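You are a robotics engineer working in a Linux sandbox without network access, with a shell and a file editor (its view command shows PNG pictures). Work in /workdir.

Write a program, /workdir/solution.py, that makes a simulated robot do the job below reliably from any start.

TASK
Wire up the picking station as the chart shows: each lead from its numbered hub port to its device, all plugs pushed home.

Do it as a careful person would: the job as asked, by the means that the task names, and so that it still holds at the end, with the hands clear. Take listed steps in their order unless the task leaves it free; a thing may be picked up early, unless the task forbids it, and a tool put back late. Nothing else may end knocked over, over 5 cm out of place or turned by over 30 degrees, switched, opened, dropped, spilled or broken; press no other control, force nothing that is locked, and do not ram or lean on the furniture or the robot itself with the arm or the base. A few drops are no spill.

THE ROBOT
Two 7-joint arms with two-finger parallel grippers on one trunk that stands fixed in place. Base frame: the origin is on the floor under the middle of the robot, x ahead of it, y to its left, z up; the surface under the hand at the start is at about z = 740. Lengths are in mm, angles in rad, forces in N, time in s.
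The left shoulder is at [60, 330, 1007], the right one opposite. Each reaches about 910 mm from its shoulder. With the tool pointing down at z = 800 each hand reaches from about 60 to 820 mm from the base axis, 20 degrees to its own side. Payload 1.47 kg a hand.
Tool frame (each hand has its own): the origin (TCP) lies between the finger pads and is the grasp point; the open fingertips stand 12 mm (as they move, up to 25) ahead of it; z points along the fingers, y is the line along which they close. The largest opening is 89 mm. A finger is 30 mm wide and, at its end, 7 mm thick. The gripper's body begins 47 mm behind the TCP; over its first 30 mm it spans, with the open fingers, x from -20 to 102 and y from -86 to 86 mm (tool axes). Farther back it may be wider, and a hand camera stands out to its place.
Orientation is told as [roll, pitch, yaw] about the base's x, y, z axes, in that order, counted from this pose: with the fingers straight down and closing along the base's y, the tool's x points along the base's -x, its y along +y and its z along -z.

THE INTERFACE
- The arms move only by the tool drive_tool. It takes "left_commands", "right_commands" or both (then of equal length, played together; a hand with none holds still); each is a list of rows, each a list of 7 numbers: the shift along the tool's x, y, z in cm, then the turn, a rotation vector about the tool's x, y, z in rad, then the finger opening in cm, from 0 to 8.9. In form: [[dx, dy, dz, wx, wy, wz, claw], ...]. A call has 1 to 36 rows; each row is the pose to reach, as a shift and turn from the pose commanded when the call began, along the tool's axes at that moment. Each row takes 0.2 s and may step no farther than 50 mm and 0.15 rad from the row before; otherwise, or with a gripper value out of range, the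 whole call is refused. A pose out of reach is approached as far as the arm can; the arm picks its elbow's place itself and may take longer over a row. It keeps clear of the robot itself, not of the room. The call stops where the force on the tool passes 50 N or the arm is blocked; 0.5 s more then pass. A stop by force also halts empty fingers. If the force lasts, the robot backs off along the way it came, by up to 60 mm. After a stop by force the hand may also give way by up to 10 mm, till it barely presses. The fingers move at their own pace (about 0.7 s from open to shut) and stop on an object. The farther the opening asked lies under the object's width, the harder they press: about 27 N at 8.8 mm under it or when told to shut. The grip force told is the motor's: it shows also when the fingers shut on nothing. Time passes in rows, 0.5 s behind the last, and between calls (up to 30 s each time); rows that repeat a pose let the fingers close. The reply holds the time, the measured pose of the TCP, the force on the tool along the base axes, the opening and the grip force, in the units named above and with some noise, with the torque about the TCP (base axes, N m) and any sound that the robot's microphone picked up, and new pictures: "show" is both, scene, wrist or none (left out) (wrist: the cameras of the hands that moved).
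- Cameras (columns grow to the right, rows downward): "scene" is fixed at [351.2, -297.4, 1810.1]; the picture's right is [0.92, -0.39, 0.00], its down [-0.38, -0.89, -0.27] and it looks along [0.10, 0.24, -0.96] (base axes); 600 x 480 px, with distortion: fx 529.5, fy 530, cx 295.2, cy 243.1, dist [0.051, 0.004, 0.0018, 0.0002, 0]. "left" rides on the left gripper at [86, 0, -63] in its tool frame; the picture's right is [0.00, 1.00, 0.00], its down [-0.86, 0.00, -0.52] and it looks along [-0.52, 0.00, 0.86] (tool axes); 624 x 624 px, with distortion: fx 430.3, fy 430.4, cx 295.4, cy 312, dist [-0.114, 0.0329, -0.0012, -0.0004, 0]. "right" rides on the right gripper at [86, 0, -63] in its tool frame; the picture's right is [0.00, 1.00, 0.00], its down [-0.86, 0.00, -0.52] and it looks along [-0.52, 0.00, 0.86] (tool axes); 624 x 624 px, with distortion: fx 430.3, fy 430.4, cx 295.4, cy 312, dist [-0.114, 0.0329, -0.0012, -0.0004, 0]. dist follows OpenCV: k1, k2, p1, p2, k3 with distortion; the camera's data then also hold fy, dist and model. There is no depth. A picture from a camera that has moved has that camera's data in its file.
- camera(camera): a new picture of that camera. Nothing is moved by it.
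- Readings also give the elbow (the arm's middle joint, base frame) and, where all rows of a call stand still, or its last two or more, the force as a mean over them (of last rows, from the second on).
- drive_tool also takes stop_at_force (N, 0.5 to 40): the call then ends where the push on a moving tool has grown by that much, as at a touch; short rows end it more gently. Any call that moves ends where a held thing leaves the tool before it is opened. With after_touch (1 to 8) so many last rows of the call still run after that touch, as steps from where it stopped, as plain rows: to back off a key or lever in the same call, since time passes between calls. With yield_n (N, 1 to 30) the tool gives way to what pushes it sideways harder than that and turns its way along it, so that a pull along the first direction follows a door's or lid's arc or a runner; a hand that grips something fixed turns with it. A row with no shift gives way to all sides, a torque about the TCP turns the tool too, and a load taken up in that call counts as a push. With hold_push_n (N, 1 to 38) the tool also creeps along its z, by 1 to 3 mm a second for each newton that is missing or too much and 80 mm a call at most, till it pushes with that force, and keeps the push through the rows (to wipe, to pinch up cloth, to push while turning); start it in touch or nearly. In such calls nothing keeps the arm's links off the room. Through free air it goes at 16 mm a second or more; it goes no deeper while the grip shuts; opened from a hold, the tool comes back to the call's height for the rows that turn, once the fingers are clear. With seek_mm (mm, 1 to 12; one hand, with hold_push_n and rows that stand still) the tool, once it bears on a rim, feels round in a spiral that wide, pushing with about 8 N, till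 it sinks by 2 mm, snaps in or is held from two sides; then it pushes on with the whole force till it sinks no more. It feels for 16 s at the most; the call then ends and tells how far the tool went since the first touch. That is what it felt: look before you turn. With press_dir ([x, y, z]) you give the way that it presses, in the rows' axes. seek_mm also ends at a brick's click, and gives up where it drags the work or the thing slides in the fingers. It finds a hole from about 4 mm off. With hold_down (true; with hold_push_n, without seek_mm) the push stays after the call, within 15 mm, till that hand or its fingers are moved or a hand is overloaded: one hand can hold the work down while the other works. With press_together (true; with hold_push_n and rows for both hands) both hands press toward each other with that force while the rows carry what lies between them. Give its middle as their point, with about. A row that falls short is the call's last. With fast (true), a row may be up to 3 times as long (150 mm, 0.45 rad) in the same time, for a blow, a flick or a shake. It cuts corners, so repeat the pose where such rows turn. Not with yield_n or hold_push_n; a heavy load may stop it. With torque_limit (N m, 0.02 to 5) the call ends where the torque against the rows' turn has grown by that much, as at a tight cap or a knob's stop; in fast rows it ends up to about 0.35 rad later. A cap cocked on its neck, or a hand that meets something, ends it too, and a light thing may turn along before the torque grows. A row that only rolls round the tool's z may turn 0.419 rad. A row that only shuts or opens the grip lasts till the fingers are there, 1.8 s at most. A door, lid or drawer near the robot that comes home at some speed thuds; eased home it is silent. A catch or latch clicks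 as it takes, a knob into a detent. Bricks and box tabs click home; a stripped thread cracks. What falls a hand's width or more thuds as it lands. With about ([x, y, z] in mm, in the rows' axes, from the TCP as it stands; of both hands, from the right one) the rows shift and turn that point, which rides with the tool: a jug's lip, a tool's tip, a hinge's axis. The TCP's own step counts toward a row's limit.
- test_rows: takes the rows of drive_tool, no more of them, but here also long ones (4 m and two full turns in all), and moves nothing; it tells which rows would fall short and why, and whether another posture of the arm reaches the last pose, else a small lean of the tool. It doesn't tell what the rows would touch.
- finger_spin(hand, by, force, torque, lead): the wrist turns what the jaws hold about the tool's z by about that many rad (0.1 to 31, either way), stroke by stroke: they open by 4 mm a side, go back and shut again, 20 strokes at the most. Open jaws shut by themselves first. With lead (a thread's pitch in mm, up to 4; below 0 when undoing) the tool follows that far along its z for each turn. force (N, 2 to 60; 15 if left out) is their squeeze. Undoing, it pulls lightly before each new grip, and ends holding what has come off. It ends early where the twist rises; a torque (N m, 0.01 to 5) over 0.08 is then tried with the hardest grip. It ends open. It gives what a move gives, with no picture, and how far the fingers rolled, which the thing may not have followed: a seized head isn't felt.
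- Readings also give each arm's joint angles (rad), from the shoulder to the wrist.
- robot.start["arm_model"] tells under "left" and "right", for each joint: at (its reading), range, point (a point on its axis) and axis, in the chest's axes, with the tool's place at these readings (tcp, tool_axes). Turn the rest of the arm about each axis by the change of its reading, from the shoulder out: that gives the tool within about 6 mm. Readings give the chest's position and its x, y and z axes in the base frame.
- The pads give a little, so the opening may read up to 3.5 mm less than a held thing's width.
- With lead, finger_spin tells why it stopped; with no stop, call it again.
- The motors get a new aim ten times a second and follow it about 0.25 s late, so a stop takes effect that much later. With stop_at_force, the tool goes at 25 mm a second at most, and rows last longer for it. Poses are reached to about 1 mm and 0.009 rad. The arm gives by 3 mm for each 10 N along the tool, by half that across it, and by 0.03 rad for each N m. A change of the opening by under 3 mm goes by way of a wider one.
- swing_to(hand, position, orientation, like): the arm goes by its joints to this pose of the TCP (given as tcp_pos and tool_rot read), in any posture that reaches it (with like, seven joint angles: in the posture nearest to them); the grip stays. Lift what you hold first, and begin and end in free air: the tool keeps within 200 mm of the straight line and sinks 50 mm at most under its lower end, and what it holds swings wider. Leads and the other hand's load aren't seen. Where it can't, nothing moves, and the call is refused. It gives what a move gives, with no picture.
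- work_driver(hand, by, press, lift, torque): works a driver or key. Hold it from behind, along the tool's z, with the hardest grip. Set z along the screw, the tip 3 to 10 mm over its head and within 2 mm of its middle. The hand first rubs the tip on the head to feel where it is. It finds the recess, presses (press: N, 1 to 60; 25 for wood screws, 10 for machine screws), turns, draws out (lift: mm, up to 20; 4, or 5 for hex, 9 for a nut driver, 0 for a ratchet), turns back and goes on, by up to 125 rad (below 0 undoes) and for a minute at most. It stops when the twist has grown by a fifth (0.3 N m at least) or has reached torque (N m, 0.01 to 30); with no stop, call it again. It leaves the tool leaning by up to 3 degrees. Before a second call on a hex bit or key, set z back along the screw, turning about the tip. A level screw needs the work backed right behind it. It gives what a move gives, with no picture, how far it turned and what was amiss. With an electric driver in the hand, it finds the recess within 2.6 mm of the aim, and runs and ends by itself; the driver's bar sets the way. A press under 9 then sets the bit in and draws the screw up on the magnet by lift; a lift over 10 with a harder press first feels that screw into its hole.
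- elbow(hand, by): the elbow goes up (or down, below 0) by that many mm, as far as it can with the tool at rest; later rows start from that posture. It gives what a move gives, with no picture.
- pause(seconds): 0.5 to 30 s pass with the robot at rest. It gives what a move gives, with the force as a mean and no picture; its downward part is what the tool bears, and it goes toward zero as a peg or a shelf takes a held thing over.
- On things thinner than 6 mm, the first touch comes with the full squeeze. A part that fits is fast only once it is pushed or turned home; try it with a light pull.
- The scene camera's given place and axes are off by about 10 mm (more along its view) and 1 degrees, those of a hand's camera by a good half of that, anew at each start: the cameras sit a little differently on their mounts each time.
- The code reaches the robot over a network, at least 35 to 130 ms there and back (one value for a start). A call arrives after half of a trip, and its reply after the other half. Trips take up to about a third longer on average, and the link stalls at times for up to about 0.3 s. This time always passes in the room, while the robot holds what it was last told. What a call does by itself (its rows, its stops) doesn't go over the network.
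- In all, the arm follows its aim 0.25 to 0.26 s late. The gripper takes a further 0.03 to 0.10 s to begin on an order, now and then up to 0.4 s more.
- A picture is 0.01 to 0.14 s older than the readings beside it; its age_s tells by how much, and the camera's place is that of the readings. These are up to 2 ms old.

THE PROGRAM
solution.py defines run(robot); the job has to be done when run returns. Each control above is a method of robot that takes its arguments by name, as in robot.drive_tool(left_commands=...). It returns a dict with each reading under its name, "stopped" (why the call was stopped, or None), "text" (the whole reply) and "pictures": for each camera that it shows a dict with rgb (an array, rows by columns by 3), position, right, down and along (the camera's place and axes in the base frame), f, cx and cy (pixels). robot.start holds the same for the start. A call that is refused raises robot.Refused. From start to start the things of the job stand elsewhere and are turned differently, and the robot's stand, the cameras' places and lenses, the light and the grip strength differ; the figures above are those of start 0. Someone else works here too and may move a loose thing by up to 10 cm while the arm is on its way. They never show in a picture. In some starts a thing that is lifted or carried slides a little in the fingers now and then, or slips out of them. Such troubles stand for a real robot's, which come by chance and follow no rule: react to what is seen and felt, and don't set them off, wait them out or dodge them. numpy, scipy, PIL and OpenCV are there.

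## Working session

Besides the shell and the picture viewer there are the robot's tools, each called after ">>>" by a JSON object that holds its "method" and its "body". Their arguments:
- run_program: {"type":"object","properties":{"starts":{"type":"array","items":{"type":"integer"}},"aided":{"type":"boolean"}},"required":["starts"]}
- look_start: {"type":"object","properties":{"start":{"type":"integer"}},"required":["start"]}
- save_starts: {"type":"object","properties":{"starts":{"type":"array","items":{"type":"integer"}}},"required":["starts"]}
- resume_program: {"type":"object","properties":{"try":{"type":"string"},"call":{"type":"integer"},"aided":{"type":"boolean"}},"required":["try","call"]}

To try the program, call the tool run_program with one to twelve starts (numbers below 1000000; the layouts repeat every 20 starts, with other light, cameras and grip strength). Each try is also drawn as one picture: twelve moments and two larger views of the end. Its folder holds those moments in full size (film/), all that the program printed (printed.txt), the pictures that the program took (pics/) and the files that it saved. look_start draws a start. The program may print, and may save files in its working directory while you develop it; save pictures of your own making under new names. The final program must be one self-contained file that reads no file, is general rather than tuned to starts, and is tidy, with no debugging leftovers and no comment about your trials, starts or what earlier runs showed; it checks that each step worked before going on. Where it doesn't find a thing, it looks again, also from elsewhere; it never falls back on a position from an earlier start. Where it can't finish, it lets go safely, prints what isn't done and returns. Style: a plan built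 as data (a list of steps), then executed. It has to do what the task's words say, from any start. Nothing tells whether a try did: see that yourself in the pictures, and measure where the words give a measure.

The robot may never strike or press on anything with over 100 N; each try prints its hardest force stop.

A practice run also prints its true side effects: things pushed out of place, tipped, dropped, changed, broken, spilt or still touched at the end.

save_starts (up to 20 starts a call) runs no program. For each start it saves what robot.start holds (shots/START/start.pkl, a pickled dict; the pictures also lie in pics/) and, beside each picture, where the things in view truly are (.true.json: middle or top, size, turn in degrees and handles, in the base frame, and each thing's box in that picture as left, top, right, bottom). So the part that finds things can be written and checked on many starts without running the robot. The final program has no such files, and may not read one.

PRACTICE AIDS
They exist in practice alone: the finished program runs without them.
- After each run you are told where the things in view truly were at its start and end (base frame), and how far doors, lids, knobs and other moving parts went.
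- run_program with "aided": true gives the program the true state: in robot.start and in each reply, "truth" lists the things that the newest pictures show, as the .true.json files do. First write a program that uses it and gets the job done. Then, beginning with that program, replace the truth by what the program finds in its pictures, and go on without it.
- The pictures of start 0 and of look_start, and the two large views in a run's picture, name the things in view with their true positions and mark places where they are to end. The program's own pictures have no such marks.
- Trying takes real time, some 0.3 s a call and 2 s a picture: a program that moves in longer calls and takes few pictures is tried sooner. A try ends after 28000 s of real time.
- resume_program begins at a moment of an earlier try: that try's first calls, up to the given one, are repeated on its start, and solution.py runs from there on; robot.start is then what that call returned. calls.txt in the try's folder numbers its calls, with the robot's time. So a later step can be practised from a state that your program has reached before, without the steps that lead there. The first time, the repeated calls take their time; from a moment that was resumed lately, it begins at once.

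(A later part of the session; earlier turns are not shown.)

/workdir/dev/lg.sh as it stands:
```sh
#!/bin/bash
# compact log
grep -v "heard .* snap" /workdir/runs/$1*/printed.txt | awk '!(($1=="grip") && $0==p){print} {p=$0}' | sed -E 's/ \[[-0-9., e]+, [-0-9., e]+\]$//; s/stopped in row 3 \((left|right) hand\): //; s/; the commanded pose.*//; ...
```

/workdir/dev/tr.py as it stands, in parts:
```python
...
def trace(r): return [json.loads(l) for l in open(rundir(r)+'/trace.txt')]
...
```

View /workdir/v/a.png

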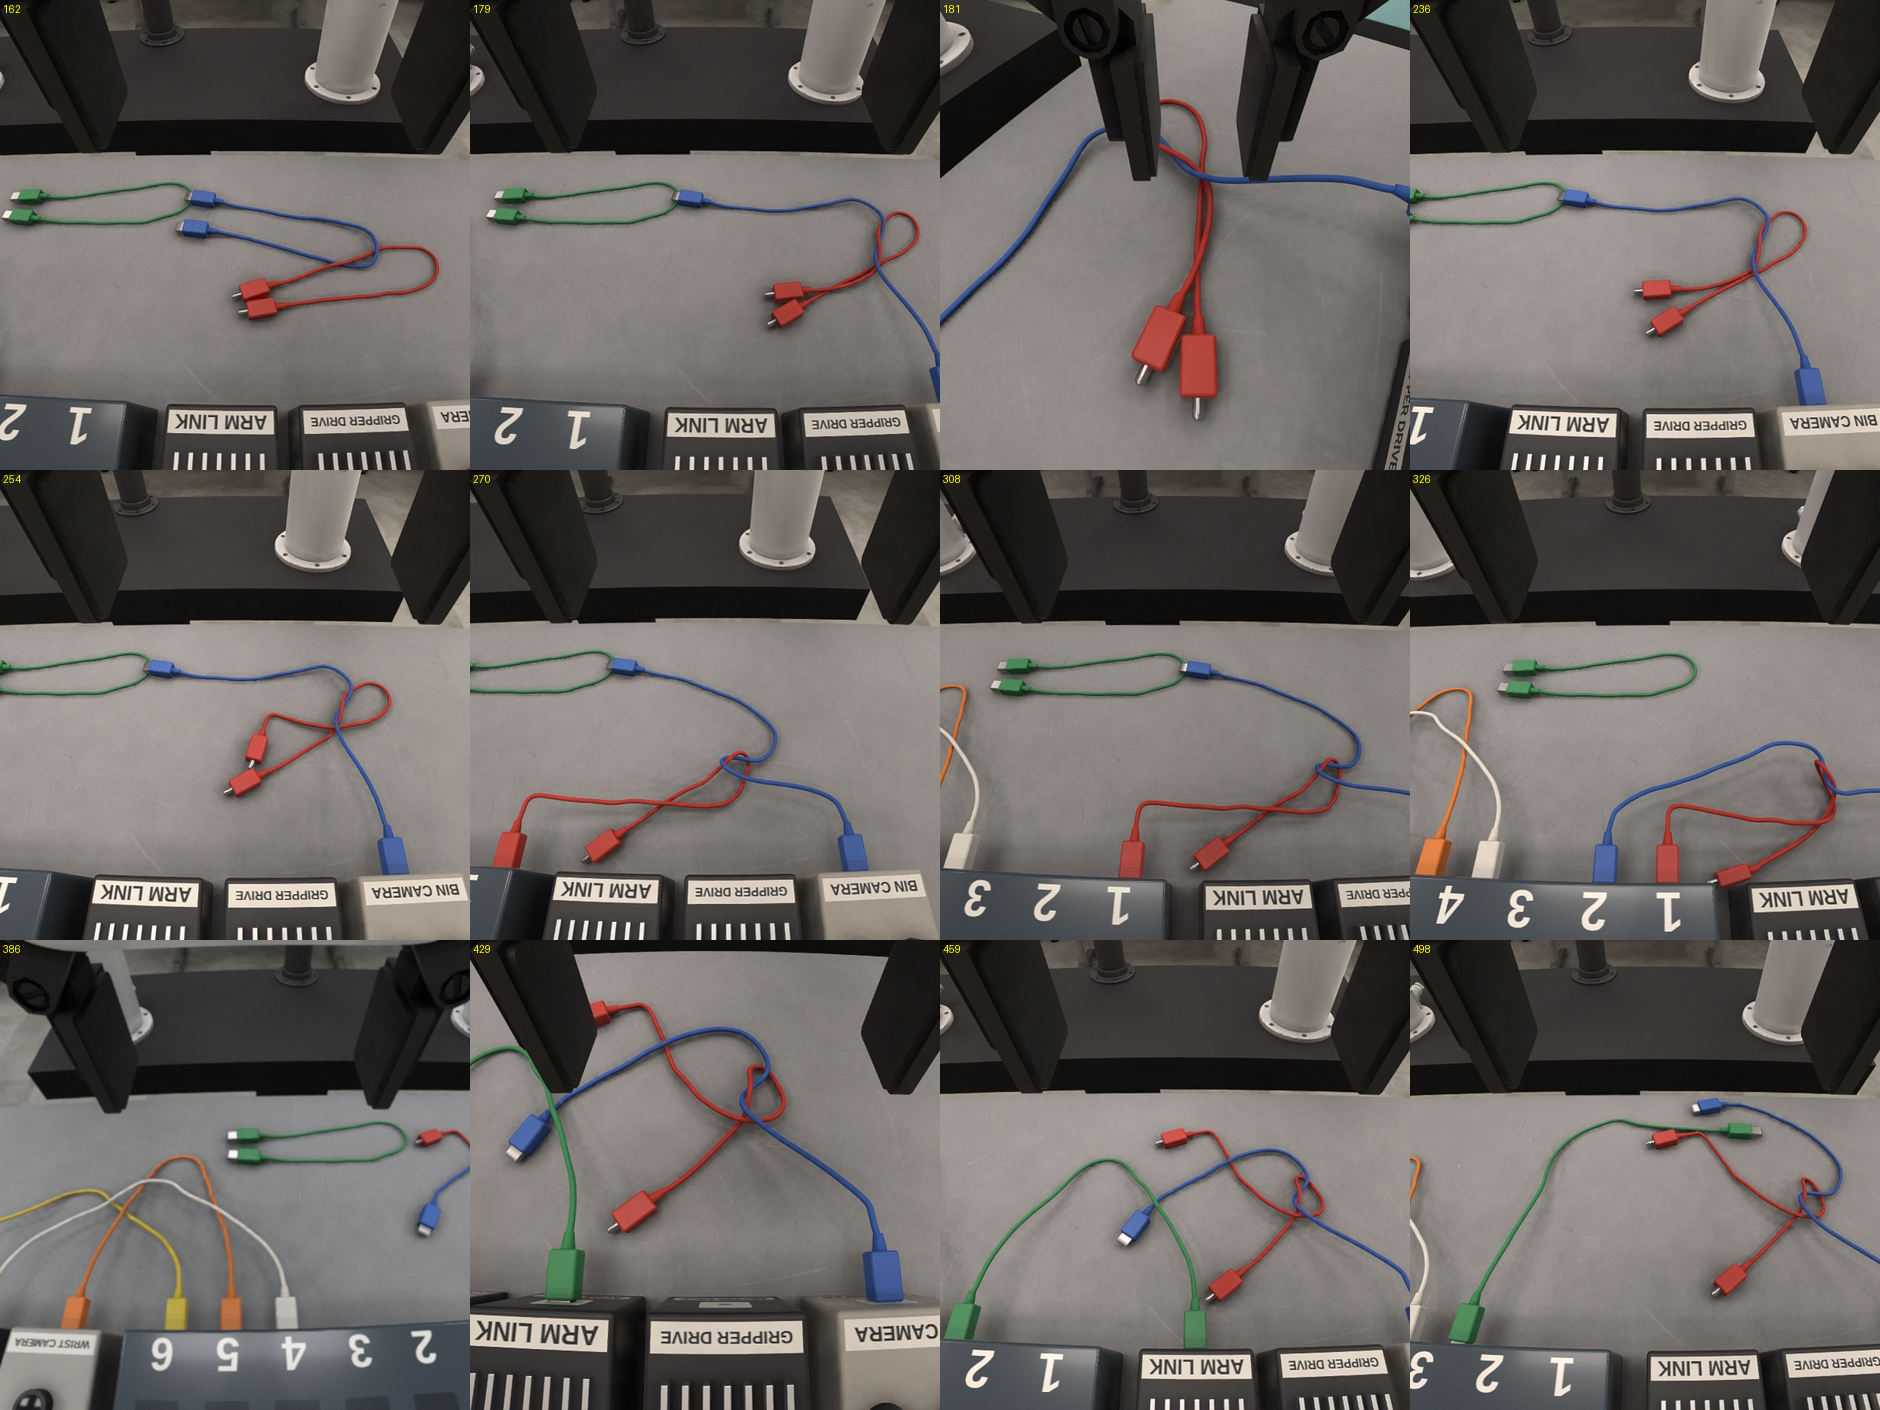

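```bash
cd /workdir/dev; python3 - <<'E'
import tr,numpy as np
for r in ('023_start105','023_start112'):
    for t in tr.trace(r):
        if t['stopped'] and 'as much as was asked' not in t['stopped'] and 'sank' not in t['stopped']: print(r,t['n'],t['stopped'][:200],t.get('force'),t['opt'])
E
python3 tr.py 023_start105 344 357 | cut -c1-250;python3 tr.py 023_start105 468 480 | cut -c1-250; ./lg.sh 023_start112 160 | grep -v "gripped\|inspect\|calibration\|swing" | sed -n '1,110p'
```

```text
023_start105 477 stopped in row 4 (left hand): the force on the tool passed its limit at 54 N (the readings are from after the stop); the commanded pose is now the measured one [0.5, 0.1, -0.2] {'show': 'none'}
023_start112 465 stopped in row 2 (left hand): the held thing left the tool; the commanded pose is now the measured one [0.2, 0.5, 0.2] {'show': 'none'}
344 l 3 789.4 [528.7, 119.6, 860.9] [0.002, 0.003, 1.813] F [-0.4, 0.2, 0.5] T [-0.04, 0.0, 0.03] w 27.2 el [199.7, 320.9, 1269.5] {'show': 'wrist'} 
345 l 13 793.4 [507.4, 110.2, 876.5] [-0.035, -0.33, 0.172] F [0.3, -0.3, -0.3] T [-0.02, 0.0, -0.03] w 50.3 el [133.4, 316.4, 1292.7] {} 
346 l 4 794.7 [508.9, 109.7, 793.0] [-0.052, -0.32, 0.178] F [-1.0, 1.6, 6.4] T [-0.21, -0.03, -0.08] w 50.3 el [206.5, 328.7, 1267.1] {} 
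347 l 2 795.6 [507.1, 110.0, 790.0] [-0.042, -0.323, 0.182] F [1.1, 2.1, 8.2] T [-0.29, -0.09, 0.09] w 50.3 el [206.2, 327.2, 1267.7] {} 
348 l 2 796.6 [504.8, 109.6, 786.9] [-0.044, -0.318, 0.175] F [0.1, 1.3, 4.4] T [-0.14, -0.06, 0.04] w 50.3 el [207.5, 325.5, 1262.8] {} 
349 l 2 797.5 [504.6, 109.1, 787.1] [-0.033, -0.318, 0.171] F [-0.8, 1.6, 2.8] T [-0.09, -0.01, -0.01] w 50.3 el [207.8, 323.3, 1266.4] {} 
350 l 5 799.0 [509.9, 108.5, 770.3] [-0.031, -0.316, 0.169] F [-2.4, 1.6, 0.8] T [0.0, 0.01, -0.04] w 49.6 el [221.8, 323.8, 1253.0] {'stop_at_force': 6} 
351 l 2 800.0 [511.8, 109.2, 770.5] [-0.044, -0.321, 0.173] F [-1.8, 0.0, 1.4] T [-0.02, 0.02, -0.04] w 49.9 el [225.1, 325.6, 1253.1] {'stop_at_force': 4} 
352 l 2 801.3 [512.9, 110.5, 771.7] [-0.047, -0.323, 0.178] F [-0.7, 2.2, 3.9] T [0.12, 0.02, -0.01] w 28.0 el [223.7, 324.1, 1258.8] {} 
353 l 15 804.7 [455.8, 109.3, 772.1] [-0.051, -0.328, 0.173] F [-0.1, -0.6, 1.9] T [0.02, 0.04, 0.02] w 28.0 el [188.8, 315.3, 1276.4] {'stop_at_force': 5} stopped in row 14 (left hand): the force on the tool changed
354 l 2 805.8 [455.7, 109.4, 772.0] [-0.049, -0.328, 0.173] F [-0.1, 1.1, 0.5] T [0.03, 0.01, 0.03] w 50.1 el [188.8, 315.3, 1276.4] {} 
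355 l 3 807.3 [449.9, 109.9, 788.3] [-0.049, -0.328, 0.175] F [1.6, -0.1, -0.4] T [-0.01, 0.01, 0.03] w 50.1 el [170.8, 314.8, 1282.6] {'stop_at_force': 6} 
356 l 2 810.5 [447.9, 108.3, 856.0] [-0.049, -0.328, 0.173] F [0.1, -0.2, 0.8] T [0.01, 0.0, -0.02] w 50.1 el [90.3, 298.3, 1302.0] {'stop_at_force': 4} 
357 l 21 815.2 [476.1, 67.9, 985.8] [-0.004, -0.026, 2.889] F [-0.3, -0.4, -0.8] T [-0.02, -0.01, 0.01] w 87.9 el [132.8, 304.7, 1294.9] {} 
468 l 2 1065.2 [433.5, 93.8, 767.7] [-0.003, 0.176, 2.566] F [-0.4, 1.1, -0.6] T [0.02, 0.01, 0.0] w 26.7 el [192.1, 321.9, 1275.6] {'stop_at_force': 4} 
469 l 2 1066.4 [433.5, 93.8, 767.7] [-0.003, 0.176, 2.566] F [0.3, -0.3, 0.3] T [0.0, 0.0, 0.06] w 17.2 el [192.1, 321.9, 1275.6] {} 
470 l 17 1072.3 [383.3, 157.7, 795.0] [-0.002, 0.178, 2.564] F [1.5, -1.1, 0.3] T [0.03, -0.03, 0.0] w 17.2 el [81.4, 295.2, 1302.6] {'stop_at_force': 6} stopped in row 9 (left hand): the force on the tool changed 
471 l 5 1074.0 [383.1, 156.7, 776.5] [-0.007, 0.187, 2.559] F [3.1, -1.2, 0.8] T [-0.02, -0.06, -0.06] w 17.2 el [109.0, 306.3, 1298.1] {'stop_at_force': 3} stopped in row 5 (left hand): the force on the tool changed 
472 l 5 1075.6 [393.0, 154.2, 776.3] [0.0, 0.173, 2.567] F [-0.1, -0.2, -1.5] T [-0.02, -0.01, -0.03] w 17.2 el [122.3, 311.9, 1298.5] {'stop_at_force': 4} 
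473 l 2 1076.7 [393.0, 154.1, 776.3] [0.0, 0.173, 2.567] F [-0.1, -0.7, -0.6] T [-0.01, 0.01, 0.02] w 26.9 el [122.3, 311.9, 1298.5] {} 
474 l 2 1080.2 [392.2, 152.9, 841.6] [0.0, 0.178, 2.564] F [1.8, -1.2, -1.2] T [-0.03, -0.01, -0.06] w 26.9 el [35.0, 286.6, 1298.0] {'stop_at_force': 4} stopped in row 2 (left hand): the force on the tool changed 
475 l 1 1081.6 [394.0, 153.3, 853.8] [0.0, 0.189, 2.56] F [4.7, -2.2, -2.4] T [-0.09, -0.05, -0.1] w 26.5 el [18.2, 284.8, 1299.7] {'stop_at_force': 4} stopped in row 1 (left hand): the force on the tool changed 
476 l 6 1083.3 [403.6, 148.3, 853.5] [0.003, 0.178, 2.562] F [0.3, 0.6, -0.2] T [0.0, -0.02, -0.01] w 26.6 el [35.7, 285.0, 1302.0] {'stop_at_force': 4} 
477 l 11 1084.5 [407.9, 195.3, 891.3] [0.0, 0.185, 2.646] F [0.5, 0.1, -0.2] T [0.05, -0.02, -0.03] w 26.6 el [-5.2, 280.9, 1293.5] {} stopped in row 4 (left hand): the force on the tool passed i
478 l 3 1085.6 [410.4, 194.3, 999.6] [-0.001, 0.187, 2.647] F [0.2, 0.3, 0.1] T [-0.04, -0.01, -0.02] w 26.6 el [-47.8, 273.7, 1278.9] {} 
479 l 0 1087.7 [379.5, 508.9, 1079.8] [-0.002, 0.0, 3.141] F [0.6, -0.4, 0.1] T [-0.02, -0.04, 0.0] w 26.6 el [7.3, 298.2, 1297.2] {'hand': 'left', 'position': [380.0, 510.0, 1080.0], 'orientation': [0.0, 0.0, -3.141592653589793], 'like': [-0.51, -0.
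480 l 11 1091.2 [475.6, 153.3, 999.3] [-0.002, 0.0, -3.142] F [-0.1, 0.4, -0.4] T [0.0, 0.01, 0.0] w 87.8 el [83.6, 303.2, 1300.1] {'show': 'wrist'} 
== measure_station () call 0 t 0.0
station 5.9964567558563475
 table 740.2 [ 0.3 0.4 -0.5] [ 463.1 -198.7 765.2 0. 0. -1.57]
== make_room ('yellow',) call 27 t 70.4
 room #30 gr[-166.5, -123.6]h-105m0.16 gr[-221.5, -108.4]h-105m0.24 wh[-207.2, -212.0]h71m0.12 wh[-249.0, -198.9]h70m0.15
== wire ('yellow', ('HUB 6', 'SIGNAL LAMP')) call 30 t 79.6
 overview #31 ye[-78.2, -213.7]h59m0.13 ye[-40.9, -236.9]h57m0.14
 close #34 ye[-40.9, -236.9]h58m0.10 ye[-78.2, -213.5]h58m0.12
 grip SIGNAL LAMP right sides (-6.5, 0) 27.0 [ 492.66 -343.26 771.67 0.2 0.17 -2.14] 2.17 3.57 True
 pushed [ 0.19 -0.7 -0.53 -0.01 -0.01 -0.01] [-0.8 0. -1.1] snap True
 overview #46 ye[-78.8, -213.8]h57m0.14
 close #49 ye[-78.6, -213.8]h56m0.12
 grip HUB 6 right sides (-6.5, 0) 27.0 [ 459.36 -322.37 768.15 0. 0.17 -2.17] 1.38 2.74 True
 pushed [ 0.07 0.17 -0.2 0. -0.01 0. ] [-1.9 -0.6 -0.2] snap True
== wire ('white', ('FORCE SENSOR',)) call 62 t 148.5
 overview #63 wh[-207.6, -211.9]h70m0.08 wh[-249.5, -198.7]h70m0.10
 close #66 wh[-207.2, -211.4]h72m0.06 wh[-249.1, -198.2]h72m0.08
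 grip FORCE SENSOR right sides (-6.5, 0) 27.0 [ 334.56 -317.83 767.67 0. 0. -1.88] 0.66 1.99 True
 pushed [ 1.51 0.33 0.1 -0. -0.01 -0. ] [-0.1 0.2 0. ] snap True
== make_room ('orange',) call 77 t 187.6
 room #78 gr[-166.9, -123.1]h-105m0.17 gr[-222.2, -109.2]h-104m0.18 wh[-246.2, -196.3]h90m0.13
 close #81 gr[-166.9, -123.4]h-103m0.10 gr[-222.3, -110.3]h-102m0.13
 grip ARM LINK right sides (8, 0) 27.0 [ 373.34 -238.7 769.42 0. 0.32 -1.8 ] 2.52 2.52 False
 lay aside at [-236.97 -23.49 6.5 ] -0.0007261439550475497 0
 room #95 gr[-251.7, -73.8]h-66m0.22 gr[-221.8, -101.1]h-94m0.23 wh[-245.6, -196.2]h91m0.16
== wire ('orange', ('HUB 5', 'WRIST CAMERA')) call 95 t 229.9
 overview #97 or[-83.5, 84.7]h67m0.12 or[-162.9, 103.8]h65m0.16
 close #100 or[-83.0, 85.1]h67m0.12
 grip WRIST CAMERA right sides (-6.5, 0) 27.0 [458.37 -21.06 767.67 0. 0. -1.98] 1.43 2.74 True
 pushed [ 0.8 0.24 -0.4 0. -0.01 0. ] [-1.8 1.1 0.7] snap True
 overview #112 or[-162.8, 103.5]h67m0.16
 close #116 or[-162.8, 104.8]h67m0.11
 grip HUB 5 right sides (-6.5, 0) 27.0 [378.6 -1.43 770.47 0. 0. -1.98] 2.07 3.48 True
 pushed [ 1.01 0.9 0.1 0.01 -0.01 0. ] [-0.7 -0.7 0.5] snap True
== make_room ('white',) call 128 t 321.8
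 room #129 gr[-241.9, -100.5]h-132m0.21 gr[-239.0, -125.5]h-141m0.22
== wire ('white', ('HUB 4', 'FORCE SENSOR')) call 129 t 323.6
 overview #130 wh[-245.5, -196.1]h91m0.19
 close #133 gr[-238.7, -125.9]h-138m0.26 wh[-245.1, -195.7]h93m0.10
 grip HUB 4 right sides (-6.5, 0) 27.0 [ 303.5 -302.02 769.55 -0.2 0. -1.53] 1.45 2.91 True
 pushed [ 1.78 0.61 0.29 0.01 -0.01 0. ] [0.1 0.4 0.4] snap True
== wire ('blue', ('BIN CAMERA',)) call 146 t 366.1
 overview #148 bl[-260.1, 214.6]h-129m0.14 bl[-225.6, 187.6]h-130m0.15
 close #151 bl[-224.8, 187.4]h-127m0.11 bl[-259.6, 214.4]h-127m0.12
 followed 151 {'red': [149, 207]} 22.8
 grip BIN CAMERA left sides (-6.5, 0) 27.0 [323.11 92.6 767.67 0. 0. 0.92] 0.93 2.25 True
 pushed [ 0.5 -0.12 -0.1 -0. -0.01 -0. ] [-0.4 -0.8 -0.2] snap True
== make_room ('red',) call 163 t 413.7
 room #164 bl[-253.0, 221.7]h-134m0.14 bl[-240.4, 228.2]h7m0.49 gr[-243.2, -100.7]h-132m0.21 gr[-240.5, -116.0]h-79m0.47
== wire ('red', ('HUB 1', 'GRIPPER DRIVE')) call 164 t 415.6
 overview #165 re[-70.6, 291.1]h-71m0.21 re[-84.3, 278.0]h-68m0.21
 close #168 re[-83.6, 277.9, 8.3]r0.05p0.14h-68m0.20 re[-70.3, 291.7]h-70m0.21
 followed 169 {'blue': [82, 401]} 16.4
 grip GRIPPER DRIVE left boot (-31, 0) 12 [464.56 217.34 768.15 0. -0.17 1.91] 25.71 29.71 False
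 lay aside at [-130.29 281.63 6.5 ] 1.4992738560449526 0
 overview #184 re[-78.9, 220.6]h-71m0.13 re[-118.2, 270.1]h17m0.23
 close #187 re[-116.7, 269.8, 9.3]r0.42p0.01h15m0.10 re[-78.3, 220.7]h-70m0.12
 followed 187 {'blue': [201]} 41.4
 grip GRIPPER DRIVE left sides (-6.5, 0) 27.0 [421.22 168.19 770.55 0. -0.01 -2.88] 1.07 2.45 True
 pushed [-0.24 0.19 -0.12 -0. -0.01 -0. ] [-1.3 0. 1.9] snap True
 overview #199 re[-79.2, 222.6]h-80m0.15
 close #202 re[-78.2, 223.5]h-78m0.12
 followed 202 {'blue': [148, 297]} 13.2
 grip HUB 1 left sides (-6.5, 0) 27.0 [464.44 129.78 767.67 0. 0. 1.79] 1.25 2.89 True
 pushed [-0.76 -0.03 -0.1 -0. 0. 0. ] [-0.4 -0.5 -0.1] snap True
== make_room ('blue',) call 213 t 522.5
 room #214 gr[-244.0, -102.0]h-133m0.34
== wire ('blue', ('HUB 2', 'BIN CAMERA')) call 214 t 524.3
 overview #215 bl[-252.4, 222.5]h-130m0.14
 close #218 bl[-252.0, 222.4]h-128m0.11
 followed 219 {} 41.0
 grip HUB 2 left sides (-6.5, 0) 27.0 [295.94 127.67 767.67 0. 0. 0.92] 0.78 2.51 True
 pushed [ 1.48 0.14 0.1 -0.01 -0.01 -0. ] [-1.4 0.6 0. ] snap True
== make_room ('green',) call 230 t 573.3
 room #231 
== wire ('green', ('HUB 3', 'ARM LINK')) call 231 t 575.0
 overview #235 gr[-241.7, -101.0]h-133m0.22 gr[-239.1, -125.9]h-141m0.22
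 close #238 gr[-239.6, -126.3]h-139m0.15 gr[-242.7, -101.2]h-132m0.16
 followed 239 None 50.0
 grip HUB 3 right boot (-31, 0) 12 [ 319.15 -180.6 768.15 0. 0.17 -2.3 ] 2.62 6.62 False
green lead: the fingers did not get down beside the plug
 overview #246 gr[-243.0, -103.3]h-130m0.18 gr[-238.8, -126.3]h-141m0.21
 close #249 gr[-239.5, -126.6]h-140m0.16 gr[-242.7, -101.9]h-130m0.18
 followed 250 None 50.0
 grip HUB 3 left boot (-31, 0) 12 [ 318.61 -180.84 768.15 0. -0.17 0.87] 5.19 9.19 False
green lead: the fingers did not get down beside the plug
 overview #259 gr[-242.7, -102.8]h-130m0.20 gr[-238.8, -126.3]h-140m0.21
 close #262 gr[-239.2, -126.8]h-140m0.14 gr[-242.6, -102.0]h-129m0.16
 followed 263 None 50.0
 grip HUB 3 left boot (-31, 0) 12 [ 311.45 -180.79 771.4 0.2 0.32 -2.25] 5.3 9.78 False
green lead: the fingers did not get down beside the plug
 overview #272 gr[-241.8, -102.6]h-128m0.19 gr[-238.7, -126.2]h-140m0.22
 close #275 gr[-239.0, -127.0]h-141m0.15 gr[-241.9, -102.2]h-128m0.16
 followed 275 {} 49.9
 grip HUB 3 right boot (-31, 0) 12 [ 321.09 -177.65 766.17 0. 0. -2.24] 3.62 9.19 False
 lay aside at [-231.89 -52.15 6.5 ] 4.045573134076945 0
 overview #287 gr[-239.5, -49.4]h-144m0.15 gr[-239.3, -126.4]h-143m0.17
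 close #290 gr[-239.1, -127.3]h-140m0.13 gr[-238.9, -49.8]h-143m0.29
 followed 290 {} 36.4
 grip ARM LINK right sides (-6.5, 0) 27.0 [ 309.69 -222.99 767.67 0. 0. -2.45] 1.27 3.17 True
 pushed [ 2.22 0.61 0.5 -0. 0.01 0. ] [-15.16 -6.86 5.84] snap False
 give way [-2.6 0.9 1.4]
 overview #304 
 overview #305 
 overview #306 gr[-60.5, 149.7]h48m0.36
 overview #307 
 overview #309 gr[-60.0, 149.8]h72m0.21
 close #312 gr[-59.0, 149.6]h73m0.16
 followed 312 {'orange': [185]} 31.8
 grip HUB 3 left sides (8, 0) 27.0 [483.72 62.97 771.67 0.2 -0.17 -1.88] 3.88 9.38 False
```

```bash
cd /workdir/dev; ls; wc -l p*.py; cat p1_model.py
```

```text
ba0.pkl
ba0.py
base.py
build.py
c1.py
c2.py
c3.py
c4.py
c5.py
c6.py
cam.py
ed.py
exp1.py
holes.py
kin.py
lay.py
lg.sh
m1.py
m2.py
mont.py
old13
old14
old15
old16
old17
p1_model.py
p2_see.py
p3_hand.py
p4_job.py
p5_dev.py
res.py
s.py
s_bg.py
t1.py
t2.py
tr.py
w1.py
w10.py
w2.py
w2.txt
w3.py
w4.py
w5.py
w6.py
w7.py
w8.py
w9.py
  190 p1_model.py
  459 p2_see.py
  361 p3_hand.py
  576 p4_job.py
   37 p5_dev.py
 1623 total
"""Wire the picking station: every lead from its hub port to its device.

The hand cameras find the row of sockets and are calibrated on it. Each plug is
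then measured from several sides, gripped from above, carried to its socket and
pushed in until it snaps home. Lengths are in mm, angles in rad, forces in N.

A pose is (x, y, z, roll, pitch, yaw). A plug's x axis points along its tip. A
hand's x axis points away from its camera and its z axis up along the fingers.
"""
import itertools
from dataclasses import dataclass

import cv2
import numpy as np
from scipy import ndimage
from scipy.optimize import least_squares
from scipy.spatial.transform import Rotation

# ---------------------------------------------------------------- the job

CHART = {  # lead: (hub port, device)
    "red": ("HUB 1", "GRIPPER DRIVE"),
    "blue": ("HUB 2", "BIN CAMERA"),
    "green": ("HUB 3", "ARM LINK"),
    "white": ("HUB 4", "FORCE SENSOR"),
    "orange": ("HUB 5", "WRIST CAMERA"),
    "yellow": ("HUB 6", "SIGNAL LAMP"),
}
SOCKETS = {  # to the left of the hub's middle, along the station's face
    "BIN CAMERA": 385, "GRIPPER DRIVE": 295, "ARM LINK": 205,
    "HUB 1": 115, "HUB 2": 69, "HUB 3": 23, "HUB 4": -23, "HUB 5": -69, "HUB 6": -115,
    "WRIST CAMERA": -205, "FORCE SENSOR": -295, "SIGNAL LAMP": -385,
}
STAGES = (  # lead and sockets, in an order in which the leads that are done cover few loose plugs
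    ("yellow", CHART["yellow"]), ("white", ("FORCE SENSOR",)), ("orange", CHART["orange"]), ("white", CHART["white"]),
    ("blue", ("BIN CAMERA",)), ("red", CHART["red"]), ("blue", CHART["blue"]), ("green", CHART["green"]),
)
SOCKET_HEIGHT = 45.0
STATION_BOXES = np.array([  # low and high corner: into the face, to the left, up
    [[0, -145, 0], [100, 145, 84]],       # hub
    [[0, -424, 0], [100, 424, 73]],       # devices
    [[12, -424, 0], [100, 424, 83]],      # their fins and lenses
    [[20, -405, 0], [60, -365, 124]],     # beacon
    [[135, -330, 0], [400, 330, 450]],    # chart
], float)
BENCH_DEPTH = 300.0  # of the table in front of the station
ELBOW_ROOM = 80.0    # that the gripper needs beside a plug
TABLE_LEVEL = 740.0  # first guess; it is measured along with the station

BODY = np.array([14.0, 8.5, 6.5])  # half sizes of a plug's body
ROUNDING = 1.3
BOOT_END = -24.0
CABLE_LENGTH, CABLE_RADIUS = 370.0, 2.0
TIPS = {  # length, width, height of the metal tip
    "red": (9.5, 5.5, 5.5), "blue": (9.0, 12.0, 4.5), "green": (13.0, 11.7, 8.0),
    "white": (14.0, 3.5, 3.5), "orange": (9.0, 12.0, 4.5), "yellow": (9.5, 5.5, 5.5),
}
FLAT_TIPPED = [colour for colour, (_, width, height) in TIPS.items() if width > height]
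HUES = {  # degrees from, to, and the least saturation
    "red": (-20, 14, 0.36), "orange": (14, 38, 0.36), "yellow": (38, 75, 0.36),
    "green": (100, 175, 0.24), "blue": (205, 245, 0.33),
}
BARE, HIDDEN = 0, 1  # pixel labels; the leads' follow
LABEL = {colour: 2 + i for i, colour in enumerate(CHART)}

# ---------------------------------------------------------------- the robot

TOOL_AXES = np.diag([-1.0, 1.0, -1.0])  # the tool's axes in the hand's
SHOULDER = np.array([60.0, 330, 1007])  # the left one
WRIST_BACK, WRIST_ASIDE = 247.0, 76.0   # from the TCP to the wrist's centre
EASY_SPAN = (175.0, 620.0)              # from the shoulder to the wrist's centre
FULL_SPAN = (120.0, 635.0)
WRIST_MIDDLE, WRIST_PLAY = 3.05, 2.6    # the left hand's yaw, counted from the arm's bearing
REST = np.array([380.0, 510, 1080, 0, 0, np.pi])  # of the left hand
REST_JOINTS = np.array([-0.51, -0.38, 0.0, 2.09, 0.0, 1.43, -0.51])
FINGER_TIP = 25.0                       # below the TCP, at the openings used for plugs
FINGER_HALF = 15.0
CAMERA = np.array([-86.0, 0.0, 63.0])   # in the hand's frame
WIDE_OPEN, PLUG_OPENING, CABLE_OPENING = 88.0, 27.0, 20.0
TRAVEL_HEIGHT = 135.0                   # of the TCP over the table
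HALF_TURN = np.array([0, 0, 0, 0, 0, np.pi])


class Trouble(Exception):
    """A step did not work."""


def turn(angles):
    return Rotation.from_euler("xyz", angles).as_matrix()


def wrap(angle):
    return (angle + np.pi) % (2 * np.pi) - np.pi


def place(pose, points):
    """Points given in the frame of pose, in the frame that pose is given in."""
    return pose[:3] + np.asarray(points, float) @ turn(pose[3:]).T


def unplace(pose, points):
    return (np.asarray(points, float) - pose[:3]) @ turn(pose[3:])


def compose(outer, inner):
    angles = Rotation.from_matrix(turn(outer[3:]) @ turn(inner[3:])).as_euler("xyz")
    return np.r_[place(outer, inner[:3]), angles]


def invert(pose):
    return np.r_[unplace(pose, np.zeros(3)), Rotation.from_matrix(turn(pose[3:]).T).as_euler("xyz")]


def mirrored(pose, sign):
    """A pose of the left hand (sign 1) as the right one (sign -1) would take it."""
    return np.asarray(pose, float) * [1, sign, 1, sign, 1, sign]


def lifted(pose, by):
    return pose + np.array([0, 0, by, 0, 0, 0])


def at_height(pose, z):
    return lifted(pose, z - pose[2])


def lattice(*axes):
    return np.stack(np.meshgrid(*axes, indexing="ij"), -1).reshape(-1, len(axes)).astype(float)


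def crosses_box(start, step, low, high, first=0.0, last=1.0):
    """Whether start + t * step is inside the box for some t from first to last."""
    step = np.where(np.abs(step) < 1e-9, 1e-9, step)
    a, b = (low - start) / step, (high - start) / step
    return np.maximum(np.minimum(a, b).max(-1), first) <= np.minimum(np.maximum(a, b).min(-1), last)


def midway(colour):
    """How far to the left the middle between a lead's two sockets is."""
    return np.mean([SOCKETS[socket] for socket in CHART[colour]])


def side_by_side(colour, other):
    """Whether one lead's sockets are both to the left of the other's."""
    return len({SOCKETS[a] > SOCKETS[b] for a in CHART[colour] for b in CHART[other]}) == 1


class Station:
    """The hub and the devices. Its origin is on the table, under the middle of the hub's face."""

    def __init__(self, x, y, z, heading):
        self.pose = np.array([x, y, z, 0, 0, heading])
        self.table = z
        self.heading = heading
        self.inward = np.array([np.cos(heading), np.sin(heading), 0])

    def local(self, points):
        return unplace(self.pose, points)

    def pose_at(self, ahead, left, up, roll=0.0, pitch=0.0, yaw=0.0):
        return np.r_[place(self.pose, [ahead, left, up]), roll, pitch, yaw + self.heading]

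    def holes(self):
        return place(self.pose, [[0, left, SOCKET_HEIGHT] for left in SOCKETS.values()])

    def seat(self, socket):
        """The pose of a plug that is home in this socket."""
        return self.pose_at(-BODY[0], SOCKETS[socket], SOCKET_HEIGHT)

    def in_front(self, points):
        return -self.local(points)[..., 0]

    def beside_loop(self, colour, points):
        """Below 1 at the points where this lead, once it is plugged in, would be in the fingers' way."""
        half = np.ptp([SOCKETS[socket] for socket in CHART[colour]]) / 2
        reach = 30 + 0.9 * np.sqrt((CABLE_LENGTH / 2) ** 2 - half ** 2)
        local = self.local(points)
        return np.hypot(local[..., 0] / (reach + 30), (local[..., 1] - midway(colour)) / (half + 30))

    def hides(self, points, eye):
        start, end = self.local(eye), self.local(points)
        return np.any([crosses_box(start, end - start, low, high) for low, high in STATION_BOXES], 0)

    def clearance(self, points):
        """The least distance of any of the points from the station."""
        local = self.local(points)[:, None]
        outside = np.maximum(STATION_BOXES[:, 0] - local, local - STATION_BOXES[:, 1])
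        return np.linalg.norm(np.maximum(outside, 0), axis=-1).min()
```

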